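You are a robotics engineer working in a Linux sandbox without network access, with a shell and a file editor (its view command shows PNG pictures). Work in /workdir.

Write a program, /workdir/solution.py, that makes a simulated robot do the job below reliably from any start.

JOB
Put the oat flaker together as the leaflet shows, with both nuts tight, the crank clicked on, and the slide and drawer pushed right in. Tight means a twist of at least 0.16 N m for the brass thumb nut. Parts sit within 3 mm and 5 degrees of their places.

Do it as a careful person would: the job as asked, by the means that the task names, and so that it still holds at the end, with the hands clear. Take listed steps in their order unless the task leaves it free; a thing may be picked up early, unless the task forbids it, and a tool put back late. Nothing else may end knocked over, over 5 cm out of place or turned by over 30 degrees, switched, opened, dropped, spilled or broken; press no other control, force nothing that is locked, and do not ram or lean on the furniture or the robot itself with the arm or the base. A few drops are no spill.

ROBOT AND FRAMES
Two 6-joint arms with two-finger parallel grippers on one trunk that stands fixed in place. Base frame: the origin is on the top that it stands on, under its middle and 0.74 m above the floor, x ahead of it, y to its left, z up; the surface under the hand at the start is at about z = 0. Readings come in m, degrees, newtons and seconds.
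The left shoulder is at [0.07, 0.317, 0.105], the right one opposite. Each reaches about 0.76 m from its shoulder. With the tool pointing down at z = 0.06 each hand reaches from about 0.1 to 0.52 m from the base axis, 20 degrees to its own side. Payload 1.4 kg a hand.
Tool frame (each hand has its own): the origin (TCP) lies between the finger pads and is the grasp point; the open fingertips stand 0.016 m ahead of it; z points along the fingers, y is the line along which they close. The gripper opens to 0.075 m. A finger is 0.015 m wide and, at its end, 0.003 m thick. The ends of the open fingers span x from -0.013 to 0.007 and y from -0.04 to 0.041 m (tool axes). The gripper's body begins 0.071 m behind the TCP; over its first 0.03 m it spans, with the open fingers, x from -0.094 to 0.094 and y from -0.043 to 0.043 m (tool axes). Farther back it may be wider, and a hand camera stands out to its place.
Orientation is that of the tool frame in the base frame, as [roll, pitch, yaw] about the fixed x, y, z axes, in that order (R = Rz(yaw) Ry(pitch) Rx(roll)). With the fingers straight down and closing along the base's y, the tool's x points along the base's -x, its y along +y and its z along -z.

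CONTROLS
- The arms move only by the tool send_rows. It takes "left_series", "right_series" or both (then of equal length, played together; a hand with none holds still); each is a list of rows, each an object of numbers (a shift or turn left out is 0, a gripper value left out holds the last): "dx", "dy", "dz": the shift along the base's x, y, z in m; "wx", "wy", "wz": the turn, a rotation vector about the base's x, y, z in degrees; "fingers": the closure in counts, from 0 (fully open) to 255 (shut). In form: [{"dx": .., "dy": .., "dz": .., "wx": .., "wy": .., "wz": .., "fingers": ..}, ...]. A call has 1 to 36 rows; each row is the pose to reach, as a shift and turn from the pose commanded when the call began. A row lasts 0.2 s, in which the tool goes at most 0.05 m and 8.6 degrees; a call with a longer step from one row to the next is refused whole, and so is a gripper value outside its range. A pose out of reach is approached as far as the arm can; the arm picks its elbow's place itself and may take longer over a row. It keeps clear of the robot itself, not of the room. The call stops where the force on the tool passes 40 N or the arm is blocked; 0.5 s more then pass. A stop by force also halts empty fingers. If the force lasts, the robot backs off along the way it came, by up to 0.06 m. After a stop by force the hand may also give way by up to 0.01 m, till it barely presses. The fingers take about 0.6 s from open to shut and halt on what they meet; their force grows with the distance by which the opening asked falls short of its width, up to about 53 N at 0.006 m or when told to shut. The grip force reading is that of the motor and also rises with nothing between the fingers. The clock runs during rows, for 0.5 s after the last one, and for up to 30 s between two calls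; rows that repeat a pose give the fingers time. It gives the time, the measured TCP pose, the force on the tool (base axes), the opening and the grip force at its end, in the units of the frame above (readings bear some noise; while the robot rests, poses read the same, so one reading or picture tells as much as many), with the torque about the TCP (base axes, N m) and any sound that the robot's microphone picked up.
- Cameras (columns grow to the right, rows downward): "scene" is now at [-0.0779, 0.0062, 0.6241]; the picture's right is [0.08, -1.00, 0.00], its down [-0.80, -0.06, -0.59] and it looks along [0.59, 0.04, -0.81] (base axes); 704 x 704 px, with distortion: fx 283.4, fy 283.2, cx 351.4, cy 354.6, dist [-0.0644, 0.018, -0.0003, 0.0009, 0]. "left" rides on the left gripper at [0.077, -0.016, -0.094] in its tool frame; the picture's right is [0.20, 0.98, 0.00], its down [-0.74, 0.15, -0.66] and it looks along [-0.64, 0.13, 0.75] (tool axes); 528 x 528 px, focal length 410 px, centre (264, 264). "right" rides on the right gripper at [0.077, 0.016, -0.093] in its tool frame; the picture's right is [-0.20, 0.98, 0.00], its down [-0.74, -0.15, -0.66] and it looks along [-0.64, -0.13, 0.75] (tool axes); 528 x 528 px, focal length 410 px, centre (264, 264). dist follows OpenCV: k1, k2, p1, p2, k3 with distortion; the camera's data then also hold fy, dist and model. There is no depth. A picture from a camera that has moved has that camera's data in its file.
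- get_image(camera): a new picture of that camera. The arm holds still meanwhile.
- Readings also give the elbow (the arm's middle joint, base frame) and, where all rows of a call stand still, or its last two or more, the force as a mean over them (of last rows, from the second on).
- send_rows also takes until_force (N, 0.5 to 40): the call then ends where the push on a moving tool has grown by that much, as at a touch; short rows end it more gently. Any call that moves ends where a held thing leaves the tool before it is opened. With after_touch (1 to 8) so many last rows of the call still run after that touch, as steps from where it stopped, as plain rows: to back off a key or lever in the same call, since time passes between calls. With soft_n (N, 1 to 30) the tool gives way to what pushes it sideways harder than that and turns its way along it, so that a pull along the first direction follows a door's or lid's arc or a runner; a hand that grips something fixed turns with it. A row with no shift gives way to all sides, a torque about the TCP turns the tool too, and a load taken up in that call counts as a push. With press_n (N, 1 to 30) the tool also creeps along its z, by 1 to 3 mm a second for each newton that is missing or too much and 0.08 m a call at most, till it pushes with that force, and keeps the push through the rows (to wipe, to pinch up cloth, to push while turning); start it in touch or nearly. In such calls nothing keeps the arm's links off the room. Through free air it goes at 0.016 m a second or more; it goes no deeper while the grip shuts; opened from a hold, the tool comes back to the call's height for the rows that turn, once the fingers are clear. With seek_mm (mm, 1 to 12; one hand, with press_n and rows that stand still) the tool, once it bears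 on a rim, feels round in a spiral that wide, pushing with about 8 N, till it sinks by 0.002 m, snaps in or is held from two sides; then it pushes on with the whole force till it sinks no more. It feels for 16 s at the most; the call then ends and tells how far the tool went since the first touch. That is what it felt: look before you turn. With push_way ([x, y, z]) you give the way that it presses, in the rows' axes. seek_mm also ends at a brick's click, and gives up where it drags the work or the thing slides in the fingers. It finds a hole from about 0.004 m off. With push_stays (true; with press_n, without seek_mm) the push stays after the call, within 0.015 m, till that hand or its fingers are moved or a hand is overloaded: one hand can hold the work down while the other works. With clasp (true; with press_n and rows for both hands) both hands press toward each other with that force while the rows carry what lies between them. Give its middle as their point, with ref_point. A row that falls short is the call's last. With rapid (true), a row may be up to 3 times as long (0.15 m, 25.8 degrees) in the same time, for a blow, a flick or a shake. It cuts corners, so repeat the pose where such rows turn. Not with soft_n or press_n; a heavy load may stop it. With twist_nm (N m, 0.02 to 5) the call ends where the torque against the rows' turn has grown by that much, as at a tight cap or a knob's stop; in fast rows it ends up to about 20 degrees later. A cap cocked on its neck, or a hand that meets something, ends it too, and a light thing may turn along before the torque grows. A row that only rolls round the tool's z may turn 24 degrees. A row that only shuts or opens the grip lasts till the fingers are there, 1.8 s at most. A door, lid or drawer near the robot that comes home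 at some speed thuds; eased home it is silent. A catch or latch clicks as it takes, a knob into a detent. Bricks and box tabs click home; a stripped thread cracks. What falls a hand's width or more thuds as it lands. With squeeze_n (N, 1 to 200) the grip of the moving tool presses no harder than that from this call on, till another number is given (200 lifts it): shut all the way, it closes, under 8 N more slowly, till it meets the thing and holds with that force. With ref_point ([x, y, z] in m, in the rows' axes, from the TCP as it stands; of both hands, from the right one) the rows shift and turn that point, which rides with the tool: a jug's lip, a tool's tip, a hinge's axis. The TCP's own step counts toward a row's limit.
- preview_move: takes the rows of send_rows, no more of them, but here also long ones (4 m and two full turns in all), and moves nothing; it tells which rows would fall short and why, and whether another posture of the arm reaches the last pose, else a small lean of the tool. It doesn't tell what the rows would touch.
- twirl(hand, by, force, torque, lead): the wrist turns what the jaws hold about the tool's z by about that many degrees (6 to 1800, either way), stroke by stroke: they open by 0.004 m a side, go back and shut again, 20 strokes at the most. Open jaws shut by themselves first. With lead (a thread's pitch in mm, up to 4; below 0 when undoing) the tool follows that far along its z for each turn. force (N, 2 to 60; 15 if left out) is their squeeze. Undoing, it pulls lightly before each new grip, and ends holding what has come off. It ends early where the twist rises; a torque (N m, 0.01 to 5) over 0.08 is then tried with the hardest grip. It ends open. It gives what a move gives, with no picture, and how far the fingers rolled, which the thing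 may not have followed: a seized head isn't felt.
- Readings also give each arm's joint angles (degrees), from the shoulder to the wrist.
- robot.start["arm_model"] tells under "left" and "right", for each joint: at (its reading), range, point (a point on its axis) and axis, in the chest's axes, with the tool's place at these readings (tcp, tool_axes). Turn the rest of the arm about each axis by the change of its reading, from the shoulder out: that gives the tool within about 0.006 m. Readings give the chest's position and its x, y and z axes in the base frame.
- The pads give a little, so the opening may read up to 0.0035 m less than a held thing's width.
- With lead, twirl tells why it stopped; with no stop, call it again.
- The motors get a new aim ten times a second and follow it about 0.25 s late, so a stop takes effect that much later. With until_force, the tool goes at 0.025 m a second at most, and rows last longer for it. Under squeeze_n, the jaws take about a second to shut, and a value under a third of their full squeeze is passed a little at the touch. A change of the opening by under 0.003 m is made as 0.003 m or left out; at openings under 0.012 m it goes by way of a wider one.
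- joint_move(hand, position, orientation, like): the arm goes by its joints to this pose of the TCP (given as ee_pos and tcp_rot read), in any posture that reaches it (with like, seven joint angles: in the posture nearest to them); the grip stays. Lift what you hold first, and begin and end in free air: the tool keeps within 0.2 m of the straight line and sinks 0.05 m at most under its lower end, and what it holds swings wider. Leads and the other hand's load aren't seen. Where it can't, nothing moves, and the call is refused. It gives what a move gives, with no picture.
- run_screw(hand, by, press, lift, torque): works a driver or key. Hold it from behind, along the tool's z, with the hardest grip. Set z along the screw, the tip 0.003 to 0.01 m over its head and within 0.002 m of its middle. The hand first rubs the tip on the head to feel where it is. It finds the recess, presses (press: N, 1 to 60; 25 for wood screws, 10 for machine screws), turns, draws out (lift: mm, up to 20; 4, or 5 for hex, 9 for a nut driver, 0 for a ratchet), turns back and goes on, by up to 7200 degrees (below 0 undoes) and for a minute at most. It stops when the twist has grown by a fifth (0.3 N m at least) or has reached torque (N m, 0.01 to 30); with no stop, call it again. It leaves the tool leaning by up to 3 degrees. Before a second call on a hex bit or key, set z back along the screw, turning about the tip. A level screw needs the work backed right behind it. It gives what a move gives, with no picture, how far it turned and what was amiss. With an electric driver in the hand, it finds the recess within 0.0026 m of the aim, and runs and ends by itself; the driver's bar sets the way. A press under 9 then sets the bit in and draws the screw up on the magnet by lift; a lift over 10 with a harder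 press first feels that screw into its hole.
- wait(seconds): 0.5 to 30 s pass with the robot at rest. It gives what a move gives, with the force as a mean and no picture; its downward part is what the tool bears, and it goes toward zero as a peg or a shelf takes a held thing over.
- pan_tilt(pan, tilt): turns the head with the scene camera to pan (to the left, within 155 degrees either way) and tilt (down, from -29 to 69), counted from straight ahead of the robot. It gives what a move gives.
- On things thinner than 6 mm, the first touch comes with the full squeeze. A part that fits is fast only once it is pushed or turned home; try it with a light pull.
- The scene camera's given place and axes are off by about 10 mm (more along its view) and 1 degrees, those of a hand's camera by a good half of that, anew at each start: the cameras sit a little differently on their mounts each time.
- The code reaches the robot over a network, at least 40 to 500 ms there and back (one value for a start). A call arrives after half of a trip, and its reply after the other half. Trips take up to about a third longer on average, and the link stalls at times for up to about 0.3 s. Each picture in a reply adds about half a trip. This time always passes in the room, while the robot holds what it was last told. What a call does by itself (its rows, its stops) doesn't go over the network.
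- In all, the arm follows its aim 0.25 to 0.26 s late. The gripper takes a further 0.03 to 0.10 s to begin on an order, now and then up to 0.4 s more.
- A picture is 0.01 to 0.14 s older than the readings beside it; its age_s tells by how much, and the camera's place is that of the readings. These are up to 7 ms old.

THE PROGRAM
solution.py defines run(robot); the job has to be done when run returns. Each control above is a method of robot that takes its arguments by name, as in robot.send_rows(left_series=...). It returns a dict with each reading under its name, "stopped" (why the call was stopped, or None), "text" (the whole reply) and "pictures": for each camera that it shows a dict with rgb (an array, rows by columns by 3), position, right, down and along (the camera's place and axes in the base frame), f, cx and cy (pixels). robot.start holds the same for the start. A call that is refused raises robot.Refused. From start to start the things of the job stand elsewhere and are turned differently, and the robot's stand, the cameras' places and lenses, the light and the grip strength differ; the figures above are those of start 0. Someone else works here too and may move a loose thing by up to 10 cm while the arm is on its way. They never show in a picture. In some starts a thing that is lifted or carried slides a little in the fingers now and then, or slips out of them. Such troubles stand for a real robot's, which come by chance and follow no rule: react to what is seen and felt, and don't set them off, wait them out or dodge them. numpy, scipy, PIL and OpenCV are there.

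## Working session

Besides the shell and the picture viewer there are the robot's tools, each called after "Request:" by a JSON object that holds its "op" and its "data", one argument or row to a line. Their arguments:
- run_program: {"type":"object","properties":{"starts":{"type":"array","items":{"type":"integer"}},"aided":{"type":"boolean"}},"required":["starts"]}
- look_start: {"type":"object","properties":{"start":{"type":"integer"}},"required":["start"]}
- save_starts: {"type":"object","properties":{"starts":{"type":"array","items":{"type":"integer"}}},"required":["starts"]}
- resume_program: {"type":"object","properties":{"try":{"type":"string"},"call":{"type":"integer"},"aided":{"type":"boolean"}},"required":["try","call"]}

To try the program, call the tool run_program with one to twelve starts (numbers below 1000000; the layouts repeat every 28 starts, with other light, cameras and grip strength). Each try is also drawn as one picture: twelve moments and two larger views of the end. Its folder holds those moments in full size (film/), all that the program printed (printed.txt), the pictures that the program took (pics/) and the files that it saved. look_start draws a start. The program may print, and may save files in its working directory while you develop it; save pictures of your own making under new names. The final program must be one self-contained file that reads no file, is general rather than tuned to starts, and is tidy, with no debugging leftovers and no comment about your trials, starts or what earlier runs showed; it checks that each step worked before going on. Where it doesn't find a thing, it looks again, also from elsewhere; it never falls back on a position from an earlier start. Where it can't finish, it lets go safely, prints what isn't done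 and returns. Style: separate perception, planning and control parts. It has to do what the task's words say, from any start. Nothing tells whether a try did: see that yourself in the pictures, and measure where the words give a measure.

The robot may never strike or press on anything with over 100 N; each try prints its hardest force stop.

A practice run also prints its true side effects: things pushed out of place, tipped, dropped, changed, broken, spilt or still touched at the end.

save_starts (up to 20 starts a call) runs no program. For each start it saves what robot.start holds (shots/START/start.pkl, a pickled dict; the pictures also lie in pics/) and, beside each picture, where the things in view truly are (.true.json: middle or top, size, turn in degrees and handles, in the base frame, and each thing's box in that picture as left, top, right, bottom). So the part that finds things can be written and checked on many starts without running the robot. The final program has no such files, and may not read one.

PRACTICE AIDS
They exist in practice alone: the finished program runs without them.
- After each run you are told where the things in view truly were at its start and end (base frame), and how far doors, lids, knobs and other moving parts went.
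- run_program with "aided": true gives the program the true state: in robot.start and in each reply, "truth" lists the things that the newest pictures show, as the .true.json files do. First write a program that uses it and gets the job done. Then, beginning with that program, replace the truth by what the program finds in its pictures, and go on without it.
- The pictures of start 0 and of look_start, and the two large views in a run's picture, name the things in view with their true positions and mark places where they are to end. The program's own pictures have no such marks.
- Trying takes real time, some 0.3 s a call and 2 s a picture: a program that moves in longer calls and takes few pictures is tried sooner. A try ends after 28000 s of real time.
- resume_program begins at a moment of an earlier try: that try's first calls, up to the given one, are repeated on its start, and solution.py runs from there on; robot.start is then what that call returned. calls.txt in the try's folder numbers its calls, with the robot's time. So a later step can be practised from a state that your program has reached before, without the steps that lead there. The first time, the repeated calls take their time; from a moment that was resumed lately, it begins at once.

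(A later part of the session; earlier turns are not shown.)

```bash
cd /workdir; cat src/g_perception.py src/g_survey.py
```

```text
# =====================================================================================
# Perception: where the things and the hands are
# =====================================================================================

HAND_SPREADS = np.array([0.002, 0.002, 0.002, 0.4, 0.4, 0.4])
ON_TABLE = np.array([0.01, 0.01, 0.0001, 0.05, 0.05, 10])
AS_GRASPED = np.array([0.0005, 0.0001, 0.0005, 0.12, 0.15, 0.12])
IN_HAND = np.array([0.004, 0.0005, 0.004, 0.7, 6, 0.7])
ANYHOW = np.array([0.004, 0.004, 0.004, 5, 5, 5])


def hiding_shapes(world, picture, thing):
    """The other things, in the camera's frame, that may stand in front of a thing."""
    back = inverse(picture.pose)
    target = apply(back, thing.middle)
    found = []
    for other in world.things:
        middle = apply(back, other.middle)
        along = np.clip(middle @ target / (target @ target), 0, 1)
        if other is not thing and not other.shape.clear and other.kind.name != "obstacle" \
                and norm(middle - along * target) < other.shape.radius + along * thing.shape.radius:
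            found.append((other.shape, back @ other.pose, 0.0))
    return found


class Adjustment:
    """Fits things, and the hands that carry them and the cameras, to pictures taken at rest.

    free maps each thing that may be out of place to its spreads: in the base's axes, or in the tool's
    if it is held.  The anchors are taken as they are.  The search for the things begins at the given steps.
    """

    def __init__(self, world, pictures, free, anchors=(), reaches=(16, 6, 4, 3, 2, 2), steps=0.0, hands=HAND_SPREADS):
        self.free, self.things = list(free), list(free) + list(anchors)
        carriers = [picture.arm for picture in pictures] + [thing.holder for thing in free]
        self.arms = [arm for arm in world.arms if arm in carriers]
        self.tools = {arm: displaced(arm.pose, -arm.correction) for arm in self.arms}
        self.before = {thing: (thing.grip if thing.holder else thing.place, thing.middle) for thing in free}
        pairs = [(picture, thing, hiding_shapes(world, picture, thing)) for thing in self.things for picture in pictures]

        def layout(x):
            self._unpack(x)
            eyes = {p: inverse(self.hands[p.arm] @ p.arm.camera if p.arm else p.pose) for p in pictures}
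            return [(p, thing.shape, eyes[p] @ self.poses.get(thing, thing.place), others) for p, thing, others in pairs]

        start = np.concatenate([arm.correction for arm in self.arms] + [np.zeros(6 * len(free)) + steps])
        self.fit = Fit(layout, np.concatenate([hands] * len(self.arms) + list(free.values())), start, reaches)
        counts = np.reshape(self.fit.counts, (len(self.things), -1))
        supports = np.reshape(self.fit.supports, counts.shape)
        self.count = dict(zip(self.things, counts.sum(1)))
        self.support = dict(zip(self.things, (supports * counts).sum(1) / np.maximum(counts.sum(1), 1e-6)))

    def _unpack(self, x):
        steps = x.reshape(-1, 6)
        self.corrections = dict(zip(self.arms, steps))
        self.hands = {arm: displaced(self.tools[arm], step) for arm, step in self.corrections.items()}
        self.poses, self.grips = {}, {}
        for thing, step in zip(self.free, steps[len(self.arms):]):
            T, middle = self.before[thing]
            if thing.holder:
                self.grips[thing] = displaced(np.eye(4), step) @ T
                self.poses[thing] = self.hands[thing.holder] @ self.grips[thing]
            else:
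                self.poses[thing] = displaced(pose(middle), step) @ pose(-middle) @ T

    def merit(self, thing):
        """How many more of a thing's edge points were found than chance would give."""
        return (self.support[thing] - 0.25) * self.count[thing]

    def rank(self, thing):
        """A thing's support, marked down where little of it shows."""
        return self.support[thing] * self.count[thing] / (self.count[thing] + 40)

    def moved(self, thing):
        return apply(self.poses[thing], thing.shape.middle) - self.before[thing][1]

    def accept(self):
        for arm, step in self.corrections.items():
            arm.correction = step.copy()
        for thing in self.free:
            if thing.holder:
                thing.grip = self.grips[thing]
            else:
                thing.place = self.poses[thing]
        return self


def align(world, picture, *anchors):
    """Fixes where a hand is from its picture of things whose places are known, the largest of them first."""
    arm, base = picture.arm, anchors[0]
    fits = [Adjustment(world, [picture], {}, anchors, (20, 8, 4, 3, 2, 2))]
    if fits[0].support[base] < 0.55:
        steps = np.random.default_rng(0).normal(0, [0.002] * 3 + [1] * 3, (40, 6))
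        guesses = [inverse(displaced(arm.pose, step) @ arm.camera) @ base.pose for step in steps]
        for _, T in slide_search(picture, base.shape, guesses, 24, 6, hiding_shapes(world, picture, base), 3):
            arm.correction = difference(fits[0].tools[arm], base.pose @ inverse(arm.camera @ T))
            fits.append(Adjustment(world, [picture], {}, anchors, (8, 6, 4, 3, 2, 2)))
    best = max(fits, key=lambda fit: fit.merit(base))
    best.accept()
    picture.pose = arm.pose @ arm.camera
    if best.support[base] < 0.6 or len(anchors) > 1: show(best, "align")  #D


def spun(thing, yaw, offset=(0, 0, 0)):
    """A thing's pose after a turn about the upright through its middle, and a shift."""
    return pose(thing.middle + offset) @ turn(Z, yaw) @ pose(-thing.middle) @ thing.place


def table_guesses(world, picture, thing, yaws, reach, keep=4):
    """Poses on the table, within the reach of where a thing is believed to lie, that suit the picture."""
    eye, back, height = picture.pose[:3, 3], inverse(picture.pose), thing.middle[2]
    distance = norm(thing.middle - eye)
    away = unit((thing.middle - eye) * [1, 1, 0])
    step = 4 * distance ** 2 / (picture.f * thing.shape.radius)
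    steps = np.arange(-(reach // step), reach // step + 1) * step
    guesses = [back @ spun(thing, yaw, away * d) for yaw in yaws for d in steps]
    window = min(reach * picture.f / distance + 8, 150)
    found = []
    for _, T in slide_search(picture, thing.shape, guesses, window, 5, hiding_shapes(world, picture, thing), 4 * keep):
        T = picture.pose @ T
        ray = apply(T, thing.shape.middle) - eye
        spot = eye + ray * (height - eye[2]) / min(ray[2], -1e-3)
        place = spun(thing, yaw_of(T @ inverse(thing.place)), spot - thing.middle)
        new = all(norm(difference(place, other) * [1, 1, 1, 0, 0, 0.0004]) > 0.003 for other in found)
        if new and not world.taken(spot, thing):
            found.append(place)
    return found[:keep]


def find_on_table(world, picture, thing, reach, most=180):
    """The best fit of a thing on the table, near where it is believed to lie and turned by so much at the most; or None."""
    believed, middle, guesses, trials = thing.place, thing.middle, [], []
    for thing.place in [thing.kind.at(middle, 0, lying) for lying in thing.kind.lying] if thing.tumbled else [believed]:
        guesses += table_guesses(world, picture, thing, thing.kind.yaws(thing.place, min(7.5, most), most), reach)
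    for thing.place in guesses:
        trials.append(Adjustment(world, [picture], {thing: ON_TABLE}, reaches=(12, 9, 6, 4, 3, 2, 2)))
    thing.place = believed
    return max(trials, key=lambda trial: trial.rank(thing), default=None)


def find_again(world, picture, thing):
    """The best fit of a thing on the table whose pose is known to within some millimetres."""
    fits = [Adjustment(world, [picture], {thing: ON_TABLE / 4}, reaches=(24, 10, 5, 3, 2, 2)),
            find_on_table(world, picture, thing, 0.01, 5)]
    return max(filter(None, fits), key=lambda fit: fit.rank(thing) - 8 * norm(fit.moved(thing)))


def slips(picture, thing, spreads):
    """Steps by which a held thing may have drooped under its weight, or slid as its hand's picture suggests."""
    camera, middle = thing.holder.camera, apply(thing.grip, thing.shape.middle)
    droop = np.r_[0, 0, 0, 100 * np.cross(middle, -thing.holder.pose[2, :3])]
    steps = np.random.default_rng(0).normal(0, spreads, (250, 6))
    guesses = [inverse(camera) @ displaced(np.eye(4), step) @ thing.grip for step in steps]
    slid = [camera @ T @ inverse(thing.grip) for _, T in slide_search(picture, thing.shape, guesses, 14, 6, keep=3)]
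    return [droop * part for part in (0.5, 1, 1.5) if norm(droop) > 2] + [difference(np.eye(4), T) for T in slid]


def find_in_hand(world, pictures, thing, anchors=()):
    """Fits a held thing, which stays as it was grasped unless the pictures clearly show otherwise."""
    thing.grip = thing.grasped
    spreads = IN_HAND + 40 * abs(apply(thing.grip, thing.shape.middle)[1]) * np.r_[0, 0, 0, 1, 0, 1]
    unmoved = Adjustment(world, pictures, {thing: AS_GRASPED}, anchors)
    fits = [Adjustment(world, pictures, {thing: spreads}, anchors, (24, 12, 8, 6, 4, 3, 2, 2))]
    if max(unmoved.support[thing], fits[0].support[thing]) < 0.6:
        fits += [Adjustment(world, pictures, {thing: spreads}, anchors, (12, 8, 6, 4, 3, 2, 2), step)
                 for step in slips(pictures[0], thing, spreads)]
    moved = max(fits, key=lambda fit: fit.merit(thing))
    if moved.merit(thing) < unmoved.merit(thing) + 0.1 * unmoved.count[thing]:
        return unmoved.accept()
    thing.grasped = moved.grips[thing]
    return moved.accept()


def find_in_seat(world, pictures, thing, seat):
    """The best fit of a part that was let go somewhere on the way into its seat."""
    believed, trials = thing.place, []
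    for thing.place in seat.guesses(believed):
        trials.append(Adjustment(world, pictures, {thing: ANYHOW / 4}, [seat.base], (10, 6, 4, 3, 2, 2)))
        if trials[-1].support[thing] > 0.72:
            break
    thing.place = believed
    return max(trials, key=lambda trial: trial.merit(thing))


def slot_darkness(world, picture, hopper, end):
    """How much darker than the wall above and below it is where the slot would be at one end; None if hidden."""
    points = MM * np.array([((HOPPER_FRONT + 0.1) * end, y, np.mean(MOUTH) + dz)
                            for dz in np.arange(-9, 10) for y in range(-20, 21, 4)])
    T = inverse(picture.pose) @ hopper.pose
    seen = apply(T, points)
    pixels = picture.project(seen)
    shown = picture.inside(pixels) & (-end * T[:3, 0] @ unit(seen[0]) > 0.3)
    for shape, place, grow in picture.blockers + hiding_shapes(world, picture, hopper) + [(hopper.shape, T, 0.0)]:
        shown &= ~shape.hides(inverse(place)[:3, 3], apply(inverse(place), seen), grow)
    columns = shown.reshape(19, -1).all(0)
    if columns.sum() < 4:
        return None
    profile = np.median(picture.sample(pixels).mean(2).reshape(19, -1)[:, columns], axis=1)
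    return 1 - profile[6:13].min() / min(profile[:3].mean(), profile[-3:].mean())


def find_anyhow(picture, shape, T, spreads, window, count=60):
    """The best fit of a shape that is about at T in the camera's frame: its support and its pose."""
    random = np.random.default_rng(0)
    guesses = [nudged(T, random.normal(0, spreads) * (k > 0), shape.middle) for k in range(count)]
    best = (0.0, T)
    for _, guess in slide_search(picture, shape, guesses, window, 6, keep=4):
        fit = Fit(lambda x: [(picture, shape, nudged(guess, x, shape.middle), ())], spreads, reaches=(8, 6, 4, 3, 2, 2))
        best = max(best, (fit.supports[0], fit.items[0][2]), key=lambda pair: pair[0])
        if best[0] > 0.7:
            break
    return best


def camera_on_hand(arm, picture):
    """Where the camera sits on the hand, found from the outline of the fingers; and how well that fits."""
    picture.blockers = []
    outline, T = outline_shape(arm.opening / MM), inverse(arm.nominal_camera)
    spreads = np.array([0.004, 0.004, 0.008, 0.5, 0.5, 0.5])
    guesses = [pose(step) @ T for step in np.random.default_rng(0).normal(0, 1.3 * spreads[:3], (300, 3))]
    fits = [Fit(lambda x: [(picture, outline, displaced(np.eye(4), x) @ T, ())], spreads,
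                np.r_[(guess @ inverse(T))[:3, 3], 0, 0, 0], (12, 8, 5, 3, 2))
            for _, guess in slide_search(picture, outline, guesses, 8, 6)]
    best = max(fits, key=lambda fit: fit.supports[0])
    return best.supports[0], inverse(best.items[0][2])


class Calibration:
    """Finds the frame's place and the errors of both arms from sightings of the frame."""

    NOISE = np.array([0.0005] * 3 + [0.12] * 3)
    FRAME_SPREADS = np.array([0.03, 0.03, 3.0])

    def __init__(self, world):
        self.world, self.first_guess = world, world.frame.place
        self.sightings = {arm: [] for arm in world.arms}
        self._adopt(np.zeros(3 + 2 * len(Kinematics.ERROR_SPREADS)))

    def add(self, arm, frame_in_camera):
        self.sightings[arm].append((arm.joints, inverse(arm.camera @ frame_in_camera)))
        self._adopt(least_squares(self._misfit, self.x, loss="soft_l1", f_scale=2.0, max_nfev=8).x)

    def _adopt(self, x):
        self.x, (self.world.frame.place, models) = x, self._models(x)
        for arm, model in zip(self.world.arms, models):
            arm.kin = model

    def _models(self, x):
        dx, dy, yaw = x[:3] * self.FRAME_SPREADS
        errors = Kinematics.USUAL_ERRORS + x[3:].reshape(2, -1) * Kinematics.ERROR_SPREADS
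        return (shift(dx, dy) @ self.first_guess @ turn(Z, yaw),
                [Kinematics(arm.nominal.description, e) for arm, e in zip(self.world.arms, errors)])

    def _misfit(self, x):
        frame, models = self._models(x)
        rows = [x]
        for arm, model in zip(self.world.arms, models):
            if self.sightings[arm]:
                joints, tools = map(np.array, zip(*self.sightings[arm]))
                expected, seen = model.chain(joints)[0], frame @ tools
                turned = Rotation.from_matrix(seen[:, :3, :3] @ expected[:, :3, :3].transpose(0, 2, 1))
                miss = np.c_[seen[:, :3, 3] - expected[:, :3, 3], turned.as_rotvec(degrees=True)]
                rows.append((miss / self.NOISE).ravel())
        return np.concatenate(rows)


class Cameras:
    """Takes the pictures, and tells each one where it was taken from and which hands are in the way."""

    def __init__(self, robot, world):
        self.robot, self.world = robot, world
        self.head_error = np.eye(4)

    def of_head(self, pan=0):
        self.robot.pan_tilt(pan=pan, tilt=54)
        picture = Picture(self.robot.get_image(camera="scene")["pictures"]["scene"])
        picture.pose = picture.pose @ self.head_error
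        return self._with_hands(picture)

    def align_head(self, picture):
        """Learns from the frame how the head's camera sits."""
        frame, spreads = self.world.frame, np.array([0.002, 0.002, 0.004, 0.25, 0.25, 0.25])
        believed = inverse(picture.pose) @ frame.place
        support, seen = find_anyhow(picture, FRAME, believed, 2 * spreads, 25, 10)
        if support < 0.5:
            return
        fit = Fit(lambda x: [(picture, FRAME, displaced(np.eye(4), x) @ believed, ())], spreads,
                  difference(np.eye(4), seen @ inverse(believed)))
        self.head_error = inverse(displaced(np.eye(4), fit.x))

    def of_hand(self, arm):
        picture = Picture(self.robot.get_image(camera=arm.side)["pictures"][arm.side])
        arm.read_pose = picture.pose @ inverse(arm.nominal_camera)
        picture.arm, picture.pose = arm, arm.pose @ arm.camera
        return self._with_hands(picture)

    def _with_hands(self, picture):
        picture.blockers = [(hand_shape(int(round(arm.opening / MM))), inverse(picture.pose) @ arm.pose,
                             0.001 if arm is picture.arm else 0.002) for arm in self.world.arms]
        return picture
# =====================================================================================
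# Perception: taking stock of the table
# =====================================================================================


def disc(radius):
    return cv2.getStructuringElement(cv2.MORPH_ELLIPSE, (2 * radius + 1,) * 2)


def best_apart(rated, kind, count):
    """The best of some pairs of a score and a pose, leaving out those that are much the same."""
    chosen = []
    for _, place in sorted(rated, key=lambda pair: -pair[0]):
        if len(chosen) < count and all(norm(apply(place - other, kind.shape.middle)) > 0.15 * kind.shape.radius
                                       or np.abs(place - other)[:3, :3].max() > 0.1 for other in chosen):
            chosen.append(place)
    return chosen


class Stocktaking:
    """Explains what stands out from the table in one picture, thing by thing.

    Its map is 1 where something is still unexplained, -1 on the bare table and 0 where nothing can be told,
    as beyond the table's far edge.
    """

    def __init__(self, world, picture):
        self.world, self.picture, self.back = world, picture, inverse(picture.pose)
        bare = (picture.tints[..., 0] > 0.72) & (np.abs(picture.tints[..., 1]) < 0.12)
        self.map = np.where(bare, -1, 1).astype(np.float32)
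        spots = picture.on_table(np.dstack(np.meshgrid(*[np.arange(picture.size)] * 2)))
        if world.table is None:
            world.table = self._table_edges(bare, spots)
        self.beyond = (spots[..., 0] > world.table[1, 0]).astype(np.float32)
        self.map[((spots[..., :2] < world.table[0]) | (spots[..., :2] > world.table[1])).any(-1)] = 0
        for shape, T, _ in picture.blockers:
            self._cross_out(shape, T, 0.003)
        for arm in world.arms:
            self._cross_out(arm_shape(arm), self.back, 0.0)
        for thing in world.things:
            if thing.shape.depth(apply(inverse(thing.pose), picture.pose[None, :3, 3]))[0] > 0.02:
                self._cross_out(thing.shape, self.back @ thing.pose, 0.004)

    @staticmethod
    def _table_edges(bare, spots):
        within = bare & (np.abs(spots[..., 0] - 0.5) < 0.45) & (np.abs(spots[..., 1]) < 1)
        labels = ndimage.label(cv2.morphologyEx(within.astype(np.uint8), cv2.MORPH_OPEN, disc(3)))[0]
        points = spots[labels == np.argmax(np.bincount(labels[labels > 0]))]
        return np.percentile(points[:, :2], [0.2, 99.8], axis=0) + [[0, 0.03], [-0.02, -0.03]]

    def _cross_out(self, shape, T, margin):
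        pixels = margin * self.picture.f / max(apply(T, shape.middle)[2], 0.1)
        self.map[cv2.dilate(self.picture.outline(shape, T), disc(int(pixels + 1))) > 0] = 0

    def _seeds(self, kind, lying, count):
        """Spots on the table where there is a patch of about the right size."""
        step = max(0.004, kind.shape.radius / 4)
        xs, ys = (np.arange(low, high, step) for low, high in self.world.table.T)
        spots = np.array([(x, y, min(apply(lying, kind.shape.middle)[2], 0.065)) for x in xs for y in ys])
        points = apply(self.back, spots)
        keep = (points[:, 2] > 0.05) & self.picture.inside(self.picture.project(points))
        spots, points = spots[keep], points[keep]
        pixels, radii = self.picture.project(points), kind.shape.radius * self.picture.f / points[:, 2:]
        sums = cv2.integral(np.maximum(self.map, 0))

        def mean(part):
            (a, b), (c, d) = (np.clip(pixels + sign * part * radii + 1, 0, self.picture.size).astype(int).T for sign in BOTH)
            return (sums[b, a] - sums[b, c] - sums[d, a] + sums[d, c]) / np.maximum((a - c) * (b - d), 1)

        merit, chosen = mean(0.5) - 1.3 * mean(1.6) + 0.5 * mean(1.0), []
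        while len(chosen) < count and len(merit) and merit.max() > 0.03:
            chosen.append(spots[np.argmax(merit)])
            merit[np.linalg.norm(spots - chosen[-1], axis=1) < kind.shape.radius] = 0
        return chosen

    def _slide(self, shape, place, window):
        """Slides a shape's outline over the map; gives the best contrast and the pose that has it."""
        T = self.back @ place
        pixels, middle = self.picture.project(apply(T, shape.corners)), apply(place, shape.middle)
        extent = np.ptp(pixels, axis=0).max()
        scale = 1 + int(extent // 60)
        reach = int(window * extent / scale)
        corner = np.floor(pixels.min(0)) - 4 * scale
        width, height = (np.ptp(pixels, axis=0) / scale).astype(int) + 10
        inside = self.picture.outline(shape, T, np.zeros((height, width), np.uint8), corner, scale)
        around = cv2.dilate(inside, disc(3)) - inside
        inside, around = ((mask / max(2 * mask.sum(), 1)).astype(np.float32) for mask in (inside, around))
        warp = np.c_[scale * np.eye(2), corner - reach * scale + (scale - 1) / 2]

        def overlap(image, kernel):
            patch = cv2.warpAffine(image, warp, (width + 2 * reach, height + 2 * reach),
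                                   flags=cv2.INTER_LINEAR | cv2.WARP_INVERSE_MAP)
            return cv2.matchTemplate(patch, kernel, cv2.TM_CCORR)

        tall = overlap(self.beyond, inside) if middle[2] > 0.03 else 0
        _, contrast, _, best = cv2.minMaxLoc(overlap(self.map, inside - around) + tall)
        pixel = self.picture.project(apply(self.back, middle)) + scale * (np.array(best) - reach)
        return contrast, pose(self.picture.on_table(pixel, middle[2]) - middle) @ place

    def _fitted(self, kind, place):
        """The pose that the picture's edges make of a guess, and how well they bear it out."""
        thing = Thing(kind, place)
        pixels = kind.shape.radius * self.picture.f / apply(self.back, thing.middle)[2]
        reaches = (20, 8) * int(pixels > 60) + (8,) * int(pixels > 25) + (5, 3, 2, 2)
        fit = Adjustment(self.world, [self.picture], {thing: ON_TABLE * (1 + (pixels > 60))}, hands=HAND_SPREADS / 100,
                         reaches=reaches)
        return fit.poses[thing], fit.support[thing]

    def _score(self, kind, place, support):
        outline = self.picture.outline(kind.shape, self.back @ place) > 0
        fresh = outline & (self.map > 0)
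        if fresh.sum() < 0.15 * outline.sum() or not fresh.any():
            return 0.0
        odd = 0.0 if kind.tint is None else max(0.0, norm(self.picture.tints[fresh].mean(0) - kind.tint) - 0.15)
        return self._slide(kind.shape, place, 0)[0] + 0.7 * support - odd

    def candidates(self, kind, tumbled):
        """Fitted poses, each with its support, for a kind of thing that lies as it was set out, or has tumbled."""
        found = []
        for lying in kind.lying if tumbled else kind.lying[:1]:
            for spot in self._seeds(kind, lying, 6 + kind.count):
                yaws = kind.yaws(lying, 15, 180 if tumbled else kind.facing)
                trials = [self._slide(kind.shape, kind.at(spot, yaw, lying), 0.3) for yaw in yaws]
                found += sorted(trials, key=lambda pair: -pair[0])[:3]
        found = [self._slide(kind.shape, place, 0.1) for place in best_apart(found, kind, 24)]
        return [self._fitted(kind, place) for place in best_apart(found, kind, 20 if tumbled else 4 + 4 * kind.count)]

    def find(self, kinds, tumbled=False, least=0.7):
        """Lets the missing kinds compete for what is unexplained, and adds the winners to the world."""
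        entries = [[np.inf, kind, *found] for kind in filter(self.world.missing, kinds)
                   for found in self.candidates(kind, tumbled)]
        while entries:
            entry = max(entries, key=lambda each: each[0])
            bound, kind, place, support = entry
            entry[0] = self._score(kind, place, support) if self.world.missing(kind) else 0.0
            if entry[0] < least:
                entries = [each for each in entries if each is not entry]
            elif entry[0] >= bound:
                log('found', kind.name, round(entry[0], 2), apply(place, kind.shape.middle) * 1e3) if len(self.world.things) > 22 or tumbled or entry[0] < 1 else 0  #D
                self.world.add(kind.name, place).tumbled = tumbled
                self._cross_out(kind.shape, self.back @ place, 0.004)

    def find_all(self):
        """The first stocktaking: everything lies as it was set out, the rollers and guards on their stands."""
        for least in (1.1, 1.0, 0.85, 0.7):
            self.find(SET_OUT, least=least)


def arm_shape(arm):
    """A rough hull of an arm's links, in the base frame."""
    joints = [arm.kin.mount[:3, 3], *arm.kin.chain(arm.joints)[1][0]]
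    ball = 0.042 * np.vstack([np.eye(3), -np.eye(3), 0.58 * np.array(list(itertools.product(BOTH, repeat=3)))])
    return Shape([Solid(np.vstack([a + ball, b + ball]) / MM, 0) for a, b in zip(joints, joints[1:])])
```

```bash
cd /workdir; cat dev/lg.sh; cat dev/harness.py; cat dev/off.py; cat dev/ov.py; ls runs | tail -15
```

```text
#!/bin/bash
# lg.sh run-glob [regex] [width] [from-call] [to-call]: compact log
g=$1; [[ $g == *start* ]] || g="$g*"
for d in /workdir/runs/$g/; do echo "== $(basename $d)"; sed -E -e 's/ x \[\[.*//' -e 's/ r[0-9]+ c[0-9]+\]/]/' -e 's/array\(//g' -e 's/\]\)/]/g' -e 's/ +/ /g' -e 's/([0-9]\.[0-9])[0-9]{3,}/\1/g' $d/log.txt | grep -v ' sag ' | awk -v a=${4:-0} -v b=${5:-99999} '{ if ($0 ~ /^\[[0-9]+ /) n=substr($1,2)+0; if (n>=a && n<=b) print }' | grep -E "${2:-.}" | cut -c1-${3:-170} | awk '/ preview /{p++; if (p>2) next} !/ preview /{p=0} {print}' | head -${N:-45}; done
"""development only: loads src, logs, checkpoints, overlays"""
import os
os.environ['OMP_NUM_THREADS']=os.environ['OPENBLAS_NUM_THREADS']='1'
import glob, pickle, time, sys, json, traceback, io
for _f in sorted(glob.glob('/workdir/src/*.py')): exec(compile(open(_f).read(),_f,'exec'))
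cv2.setNumThreads(1)
np.set_printoptions(precision=2,suppress=True,linewidth=170)
_log=open('log.txt','a',buffering=1); T0=time.time(); U=np.array([1e3,1e3,1e3,1,1,1])
class Spy:
    def __init__(s,robot,n=0): s._r=robot; s.start=robot.start; s.n=n; s.Refused=robot.Refused; s.t=0; s.last_truth=[]; s.keep(robot.start)
    def keep(s,r):
        s.t=r.get('t',s.t)
        if r.get('truth'): s.last_truth=r['truth']
    def __getattr__(s,name):
        f=getattr(s._r,name)
        def g(**k):
            r=f(**k); s.n+=1; s.keep(r); s.last=r
            extra={a:b for a,b in k.items() if 'series' not in a and a!='camera'}
            if name=='preview_move': return r
            if r.get('stopped') or 'out of reach' in r.get('text','') or 'sound' in r.get('text','').lower() or VERBOSE and extra: log('  call',name,extra,'stopped:',r.get('stopped'),'|',' / '.join(l for l in r['text'].split('\n') if not l.startswith(('left_','right_','chest','head','t:','truth','left joints','right joints')))[:500])
            odd={a:b for a,b in r.items() if not a.startswith(('left_','right_','chest','head pan','truth','left joints','right joints')) and a not in ('t','text','pictures','stopped','taken','stops so far') and not a.startswith('stopped in') and 'out of reach' not in a}
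            for a in [a for a in odd if a.startswith('hardest')]:
                if s.__dict__.get('hard')==odd[a]: del odd[a]
                else: s.hard=odd[a]
            if odd and name!='preview_move': log('  ODD',name,str(odd)[:300])
            return r
        return g
SPY=None; VERBOSE=False
def log(*a):
    print('[%d %.0fs r%.0f c%.0f]'%(SPY.n,SPY.t,time.time()-T0,time.process_time()) if SPY else '',*a,file=_log)
def overlay(items,size=None,gamma=0.75):
    pic=items[0][0]; pts=[pic.project(apply(T,sh.points[visible_edges(pic,sh,T,o)])) for _,sh,T,o in items]
    k=1.5; box=np.array([0,0,pic.size])
    if size and len(pts[0]):
        lo,hi=pts[0].min(0),pts[0].max(0); w=max((hi-lo).max()*1.5+30,160); box=np.array([*((lo+hi)/2-w/2),w]); k=size/w
    n=size or int(box[2]*k); M=np.array([[k,0,-box[0]*k],[0,k,-box[1]*k]])
    im=(255*(np.clip(cv2.warpAffine(pic.rgb,M,(n,n),flags=cv2.INTER_CUBIC),0,255)/255)**gamma).astype(np.uint8)
    for P,c in zip(pts,[(0,255,0),(0,255,255),(255,255,0),(255,0,255)]*9):
        for p in (P-box[:2])*k: cv2.circle(im,(int(p[0]*8),int(p[1]*8)),6,c,-1,cv2.LINE_AA,3)
    return im[::-1,::-1].copy() if pic.size==528 else im
def show(adj,name,size=None):
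    items=adj.fit.items
    for i,pic in enumerate(dict.fromkeys(it[0] for it in items)):
        cv2.imwrite('o%04d_%s%s.jpg'%(SPY.n,name.replace(' ','_'),'_b'*i),overlay([it for it in items if it[0] is pic],size)[...,::-1])
    log('  fit',name,' '.join('%s %.2f/%d'%(t.kind.name,adj.support[t],adj.count[t]) for t in adj.things),'x',(adj.fit.x.reshape(-1,6)*U).round(1).tolist())
class _P(pickle.Pickler):
    def persistent_id(s,o):
        if isinstance(o,Spy): return ('robot',)
        if isinstance(o,Kind) and KINDS.get(o.name) is o: return ('kind',o.name)
        if isinstance(o,Shape):
            for k in KINDS.values():
                if k.shape is o: return ('shape',k.name)
        if isinstance(o,type(log)) and globals().get(o.__name__) is o: return ('class',o.__name__)
        if isinstance(o,type) and globals().get(o.__name__) is o and o.__module__ not in sys.builtin_module_names and o.__name__ in OWN: return ('class',o.__name__)
class _U(pickle.Unpickler):
    def persistent_load(s,p): return {'robot':lambda:SPY,'kind':lambda:KINDS[p[1]],'shape':lambda:KINDS[p[1]].shape,'class':lambda:globals()[p[1]]}[p[0]]()
import re
OWN={'DevJob'}|{m for _f in glob.glob('/workdir/src/*.py') for m in re.findall(r'^class (\w+)',open(_f).read(),re.M)}
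def checkpoint(job,name=''):
    with open('ck%04d.pkl'%SPY.n,'wb') as f: _P(f).dump(job)
    log('CHECKPOINT',name)
def restore(path,cls=None):
    SPY.n=int(path[-8:-4]); job=_U(open(path,'rb')).load()
    if cls: job.__class__=cls
    job.__dict__.setdefault('random',np.random.default_rng(0))
    for a in job.arms: a.__dict__.setdefault('refused',[]); a.__dict__.setdefault('trail',a.aim[None]); a.__dict__.setdefault('trend',a.heading.copy())
    return job
def keep(pic,name):
    if pic is not None: cv2.imwrite('o%04d_%s.jpg'%(SPY.n,name),(255*(pic.rgb[::-1,::-1,::-1]/255)**.7).astype(np.uint8),[1,97])
def start_number(): return int(re.findall(r'start(\d+)',os.getcwd())[0])
def spy(robot):
    global SPY; SPY=Spy(robot); return SPY
NAMES={'bronze bush':'bush','long roller':'long roller','short roller':'short roller','clear guard':'guard','bearing clamp':'clamp','oat hopper':'hopper','feed slide':'slide','hopper lid':'lid','flake drawer':'drawer','brass thumb nut':'nut','flaker crank':'crank'}
def truth_in_frame(job,name):
    F=inverse(job.world.frame.place)
    return [((apply(F,t['centre'])*1e3).round(1).tolist(),round(t['yaw']),t['tilt']) for t in getattr(SPY,'last_truth',[]) if NAMES.get(t['name'])==name]
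class DevJob(Job):
    until=None
    def survey(s):
        if s.world.frame is None:
            Job.survey(s); log('frame',s.world.frame.place[:2,3]*1e3,yaw_of(s.world.frame.place)); checkpoint(s,'calibrated')
    def persist(s,step):
        if step.done: return
        if step.title==s.until: raise KeyboardInterrupt('stop')
        Job.persist(s,step); checkpoint(s,step.title)
def go(s):
    try: s.run()
    except (Exception,KeyboardInterrupt): log(traceback.format_exc())
def ck(run,title):
    d='/workdir/runs/%s_start%d'%(run,start_number())
    n=int([l for l in open(d+'/log.txt') if 'CHECKPOINT '+title in l][0][1:].split()[0]); return '%s/ck%04d.pkl'%(d,n)
"""exec this for offline work with checkpoints: s=load('037_start24',111)"""
import os; os.chdir('/tmp')
exec(open('/workdir/dev/harness.py').read())
class _R:
    Refused=KeyError
    def __init__(s,n): s.start=pickle.load(open(f'/workdir/shots/{n%28}/start.pkl','rb'))
def load(run,n):
    spy(_R(int(run.split('start')[1]))); return restore(f'/workdir/runs/{run}/ck{n:04d}.pkl')
def listing(s):
    for t in s.world.things:
        if t.kind.name!='obstacle': print(t.kind.name,(t.middle*1e3).round(),round(yaw_of(t.place)),'F'*t.fitted,end='; ')
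    print()
def pic(run,name):
    d=json.load(open(f'/workdir/runs/{run}/pics/{name}.json')); d['rgb']=cv2.imread(f'/workdir/runs/{run}/pics/{name}.png')[...,::-1].copy(); return Picture(d)
def names(run,cam='scene'): return [os.path.basename(f)[:-4] for f in sorted(glob.glob(f'/workdir/runs/{run}/pics/*{cam}.png'),key=lambda f:int(os.path.basename(f).split('_')[0]))]
def fresh(run):
    """a job with parked arms and the first overview picture"""
    spy(_R(int(run.split('start')[1]))); s=DevJob(SPY)
    for a,g in zip(s.arms,(1,-1)): a.aim=np.array(BEHIND,float)*[g,1,1,1,1,1]; a.read_pose=a.nominal.tool_pose(a.aim)
    return s,s.cameras._with_hands(pic(run,names(run)[1]))
def name_at(run,call):
    """the picture that the last get_image up to this call took"""
    k=sum('get_image' in l and int(l.split()[0])<=call for l in open(f'/workdir/runs/{run}/calls.txt'))
    return [os.path.basename(f)[:-4] for f in sorted(glob.glob(f'/workdir/runs/{run}/pics/*.png'),key=lambda f:int(os.path.basename(f).split('_')[0]))][k+2]
def put(s,run,call):
    """sets the arm that took that picture to its pose then"""
    nm=name_at(run,call); a=s.left if 'left' in nm else s.right; p=pic(run,nm)
    a.read_pose=p.pose@inverse(a.nominal_camera); a.aim=a.joints; a.correction=np.zeros(6); p.arm=a; p.pose=a.pose@a.camera; return a,s.cameras._with_hands(p)
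def parked(s,a,post=None):
    a.aim=np.array(post or ASIDE,float)*[1 if a is s.left else -1,1,1,1,1,1]; a.read_pose=a.nominal.tool_pose(a.aim); a.correction=np.zeros(6)
def nearest(s,a,rows,opening=None):
    S=s.carried_spheres(a,opening); T,links=a.kin.chain(rows); P=np.concatenate([placed_points(T,S),link_points(links)],1); R=np.r_[S[:,3],LINK_RADII]
    for i,p in enumerate(P):
        out=[(((t.distance(p)-R)[:len(S)].min()),t.kind.name,(t.distance(p)-R)[:len(S)].argmin()) for t in s.world.things if t.holder is not a]+[((p[:,2]-R)[:len(S)].min(),'table',(p[:,2]-R)[:len(S)].argmin())]
        d,n,k=min(out); dl,nl=min(((t.distance(p[len(S)+2:])-LINK_RADII[2:]).min(),t.kind.name) for t in s.world.things if t.holder is not a)
        print(i+1,rows[i].round(),'%.0f'%(d*1e3),n,(S[k]*1e3).round(),'link %.0f'%(dl*1e3),nl)
"""ov.py run cols size pattern... : sheet of overlays"""
import sys,glob,cv2,numpy as np,os
run=sys.argv[1]; D=sorted(glob.glob('/workdir/runs/*/'))[-1] if run=='-' else sorted(glob.glob(f'/workdir/runs/{run}/') or glob.glob(f'/workdir/runs/{run}*/'))[0]
cols,size=int(sys.argv[2]),int(sys.argv[3]); ims=[]
for p in sys.argv[4:]:
    p,*box=p.split(':')
    for f in sorted(glob.glob(D+p+'*jpg')+glob.glob(D+p+'*.png')):
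        im=cv2.imread(f)
        if f.endswith(('left.png','right.png')): im=im[::-1,::-1]
        if box: x,y,w=[int(float(v)*im.shape[0]) for v in box[0].split(',')]; im=im[y:y+w,x:x+w]
        im=cv2.resize(im,(size,size),interpolation=cv2.INTER_AREA if size<im.shape[0] else cv2.INTER_CUBIC); cv2.putText(im,os.path.basename(f)[:-4],(4,16),0,.5,(0,255,255),1); ims.append(im)
ims=ims[:24]
while len(ims)%cols: ims.append(np.zeros_like(ims[0]))
cv2.imwrite('/workdir/view/a.png',np.vstack([np.hstack(ims[i:i+cols]) for i in range(0,len(ims),cols)]))
058_start3
058_start4
058_start5
059_start69
059_start71
059_start74
059_start75
059_start76
059_start77
059_start78
059_start79
059_start80
059_start81
059_start82
059_start83
```

```bash
cd /workdir; N=60 dev/lg.sh 059_start71 '.' 170 100 260
```

```text
== 059_start71
[100 194s] fit before grasp bush 0.77/331
[102 199s] closed 30.5 30.8 [ 0.63 0.91 0.26 -0.25 -0.12 -0.14] [ 0.1 -0.6 1.6]
[104 201s] fit sight bush 0.68/231
[108 207s] fit sight bush 0.72/228 frame 0.76/457
[110 209s] fit sight bush 0.74/229 frame 0.77/437
[110 209s] hover [-0.4 -0.3 -4.59 0.34 0.31 0.01] [ 0. 0. -0.]
[111 214s] entered 0 short -1.4 [-1.33 0.33 -1.35 -0.06 0.39 -0.1 ] [ 1.4 -2. 2.2]
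[112 215s] sunk 1.5 short 0.0 [ 1.19 -0.07 -0. -0.17 -0.31 0.16] [ 0. -1.4 4.3]
[116 219s] fit inspect bush 0.82/217 frame 0.75/376
[116 219s] error bush [-0.01 0. 0.53 0.3 0.55 1.16]
[116 219s] CHECKPOINT back left bush
[121 232s] fit locate bush bush 0.77/306
[121 232s] moves bush [548.2 -72.08 10.55] [('left', 172, [ 0.45, -0.45, -0.77], [160., 20.]), ('right', 62, [ 0.5 , -0. , -0.87], [356.04, -50.33])]
[128 248s] fit before grasp bush 0.76/290
[130 252s] closed 20.5 19.0 [-2.88 -0.09 -2.17 0.19 -0.18 0.27] [ 2.1 -1.6 1.4]
[132 253s] fit sight bush 0.73/155
[135 260s] call send_rows {} stopped: stopped in row 1 (left hand): the held thing left the tool; the commanded pose is now the measured one | stopped in row 1 (left hand
[142 267s] fit locate bush bush 0.75/307
[142 267s] moves bush [148.87 30.21 10.55] [('right', 72, [ 0., 0., -1.], [160., 20.]), ('right', 58, [ 0.64, -0. , -0.77], [356.04, -50.33])]
[148 283s] fit before grasp bush 0.82/295
[150 288s] closed 30.5 30.8 [-0.47 1.29 -1.35 -0.23 -0.43 0.05] [ 0.1 -0.7 2. ]
[152 289s] fit sight bush 0.77/228
[162 302s] fit locate bush bush 0.85/284
[162 302s] moves bush [161.32 20.16 10.55] [('right', 58, [ 0.64, -0. , -0.77], [356.04, -50.33])]
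[166 307s] fit before grasp bush 0.81/331
[168 311s] closed 30.5 30.8 [-0.52 1.16 0.12 -0.39 0.04 -0.12] [0.7 0. 1.3]
[170 313s] fit sight bush 0.76/226
[174 319s] fit sight bush 0.76/220 frame 0.83/401
[176 321s] fit sight bush 0.77/222 frame 0.81/386
[176 321s] hover [ 0.14 -0.69 -3.98 -0.45 0.53 0.04] [ 0. 0. -0.]
[177 326s] entered 0 short -0.3 [-1.22 -0.85 -0.28 -0.01 0.23 -0.2 ] [1.8 0.8 1.9]
[178 327s] sunk 1.5 short 0.9 [ 1.31 -1.03 0.81 0.24 -0.47 -0.5 ] [1.1 1.1 3.7]
[182 331s] fit inspect bush 0.83/154 frame 0.82/343
[182 331s] error bush [-0.19 -0.54 -0.04 -0.52 2.54 -1.49]
[182 331s] CHECKPOINT back right bush
[187 344s] fit locate bush bush 0.81/310
[187 344s] moves bush [191.83 215.76 10.55] [('right', 62, [ 0.5 , -0. , -0.87], [324.95, 52.28])]
[194 361s] fit before grasp bush 0.81/328
[196 365s] closed 30.5 30.8 [ 0.78 0.93 2.41 -0.3 0.32 0.03] [1.6 2.1 2.7]
[198 367s] fit sight bush 0.79/235
[201 373s] fit sight bush 0.71/235 frame 0.80/357
[203 375s] fit sight bush 0.71/230 frame 0.81/354
[203 375s] hover [-0.94 1.79 -4.97 -0.67 0.75 0.26] [ 0. 0. -0.]
[204 380s] entered 0 short 1.8 [ 2.76 0.51 1.88 0.17 -0.56 -0.08] [-1.6 -1.8 -1.9]
[205 382s] sunk 1.5 short 0.2 [ 0.69 0.68 0.25 0.18 -0.29 0.03] [0.4 1.3 0.9]
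[209 386s] fit inspect bush 0.82/223 frame 0.79/443
[209 386s] error bush [ 0.92 0.08 0.94 0.14 -1.93 0.13]
[209 386s] CHECKPOINT front left bush
[219 410s] found bush 1.4 [433.06 6.96 10.54]
[219 410s] TROUBLE front right bush the bush is not where it lay
[228 435s] found bush 1.11 [431.95 4.97 10.54]
[228 435s] TROUBLE front right bush the bush is not where it lay
[237 461s] found bush 1.17 [431.97 4.99 10.54]
[237 461s] TROUBLE front right bush the bush is not where it lay
[247 489s] found bush 1.2 [431.95 4.85 10.55]
[247 489s] TROUBLE front right bush the bush is not where it lay
[256 516s] found bush 1.13 [431.89 4.75 10.55]
[256 516s] TROUBLE front right bush the bush is not where it lay
```

```bash
cd /workdir; N=30 dev/lg.sh 059_start71 '.' 170 0 60 | grep -v 'fit align'; ls runs/059_start71 | head -80 | tr '\n' ' '; ls runs/059_start71/pics | sed -n 40,70p | tr '\n' ' '; sed -n 208,230p runs/059_start71/calls.txt | cut -c1-150
```

```text
== 059_start71
calls.txt ck0072.pkl ck0116.pkl ck0182.pkl ck0209.pkl film film.png log.txt o0075_locate_bush.jpg o0082_before_grasp.jpg o0086_sight.jpg o0096_locate_bush.jpg o0100_before_grasp.jpg o0104_sight.jpg o0108_sight.jpg o0110_sight.jpg o0116_inspect.jpg o0121_locate_bush.jpg o0128_before_grasp.jpg o0132_sight.jpg o0142_locate_bush.jpg o0148_before_grasp.jpg o0152_sight.jpg o0162_locate_bush.jpg o0166_before_grasp.jpg o0170_sight.jpg o0174_sight.jpg o0176_sight.jpg o0182_inspect.jpg o0187_locate_bush.jpg o0194_before_grasp.jpg o0198_sight.jpg o0201_sight.jpg o0203_sight.jpg o0209_inspect.jpg pics printed.txt solution.py 068_right.png 072_right.json 072_right.png 076_right.json 076_right.png 084_scene.json 084_scene.png 086_scene.json 086_scene.png 088_scene.json 088_scene.png 092_right.json 092_right.png 101_left.json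 101_left.png 105_left.json 105_left.png 117_left.json 117_left.png 121_left.json 121_left.png 126_left.json 126_left.png 130_left.json 130_left.png 132_left.json 132_left.png 139_left.json 139_left.png 145_right.json 145_right.png 208 385.6 s send_rows
209 386.0 s get_image
210 386.6 s preview_move
211 389.2 s send_rows
212 390.0 s preview_move
213 397.7 s send_rows
214 398.8 s joint_move
215 400.4 s pan_tilt
216 400.9 s get_image
217 402.5 s preview_move
218 409.6 s send_rows
219 410.0 s get_image
220 413.5 s preview_move
221 420.6 s send_rows
222 422.0 s pan_tilt
223 422.5 s get_image
224 424.1 s preview_move
225 432.2 s send_rows
226 433.5 s send_rows
227 434.6 s joint_move
228 435.0 s get_image
229 438.6 s preview_move
230 446.8 s send_rows
```

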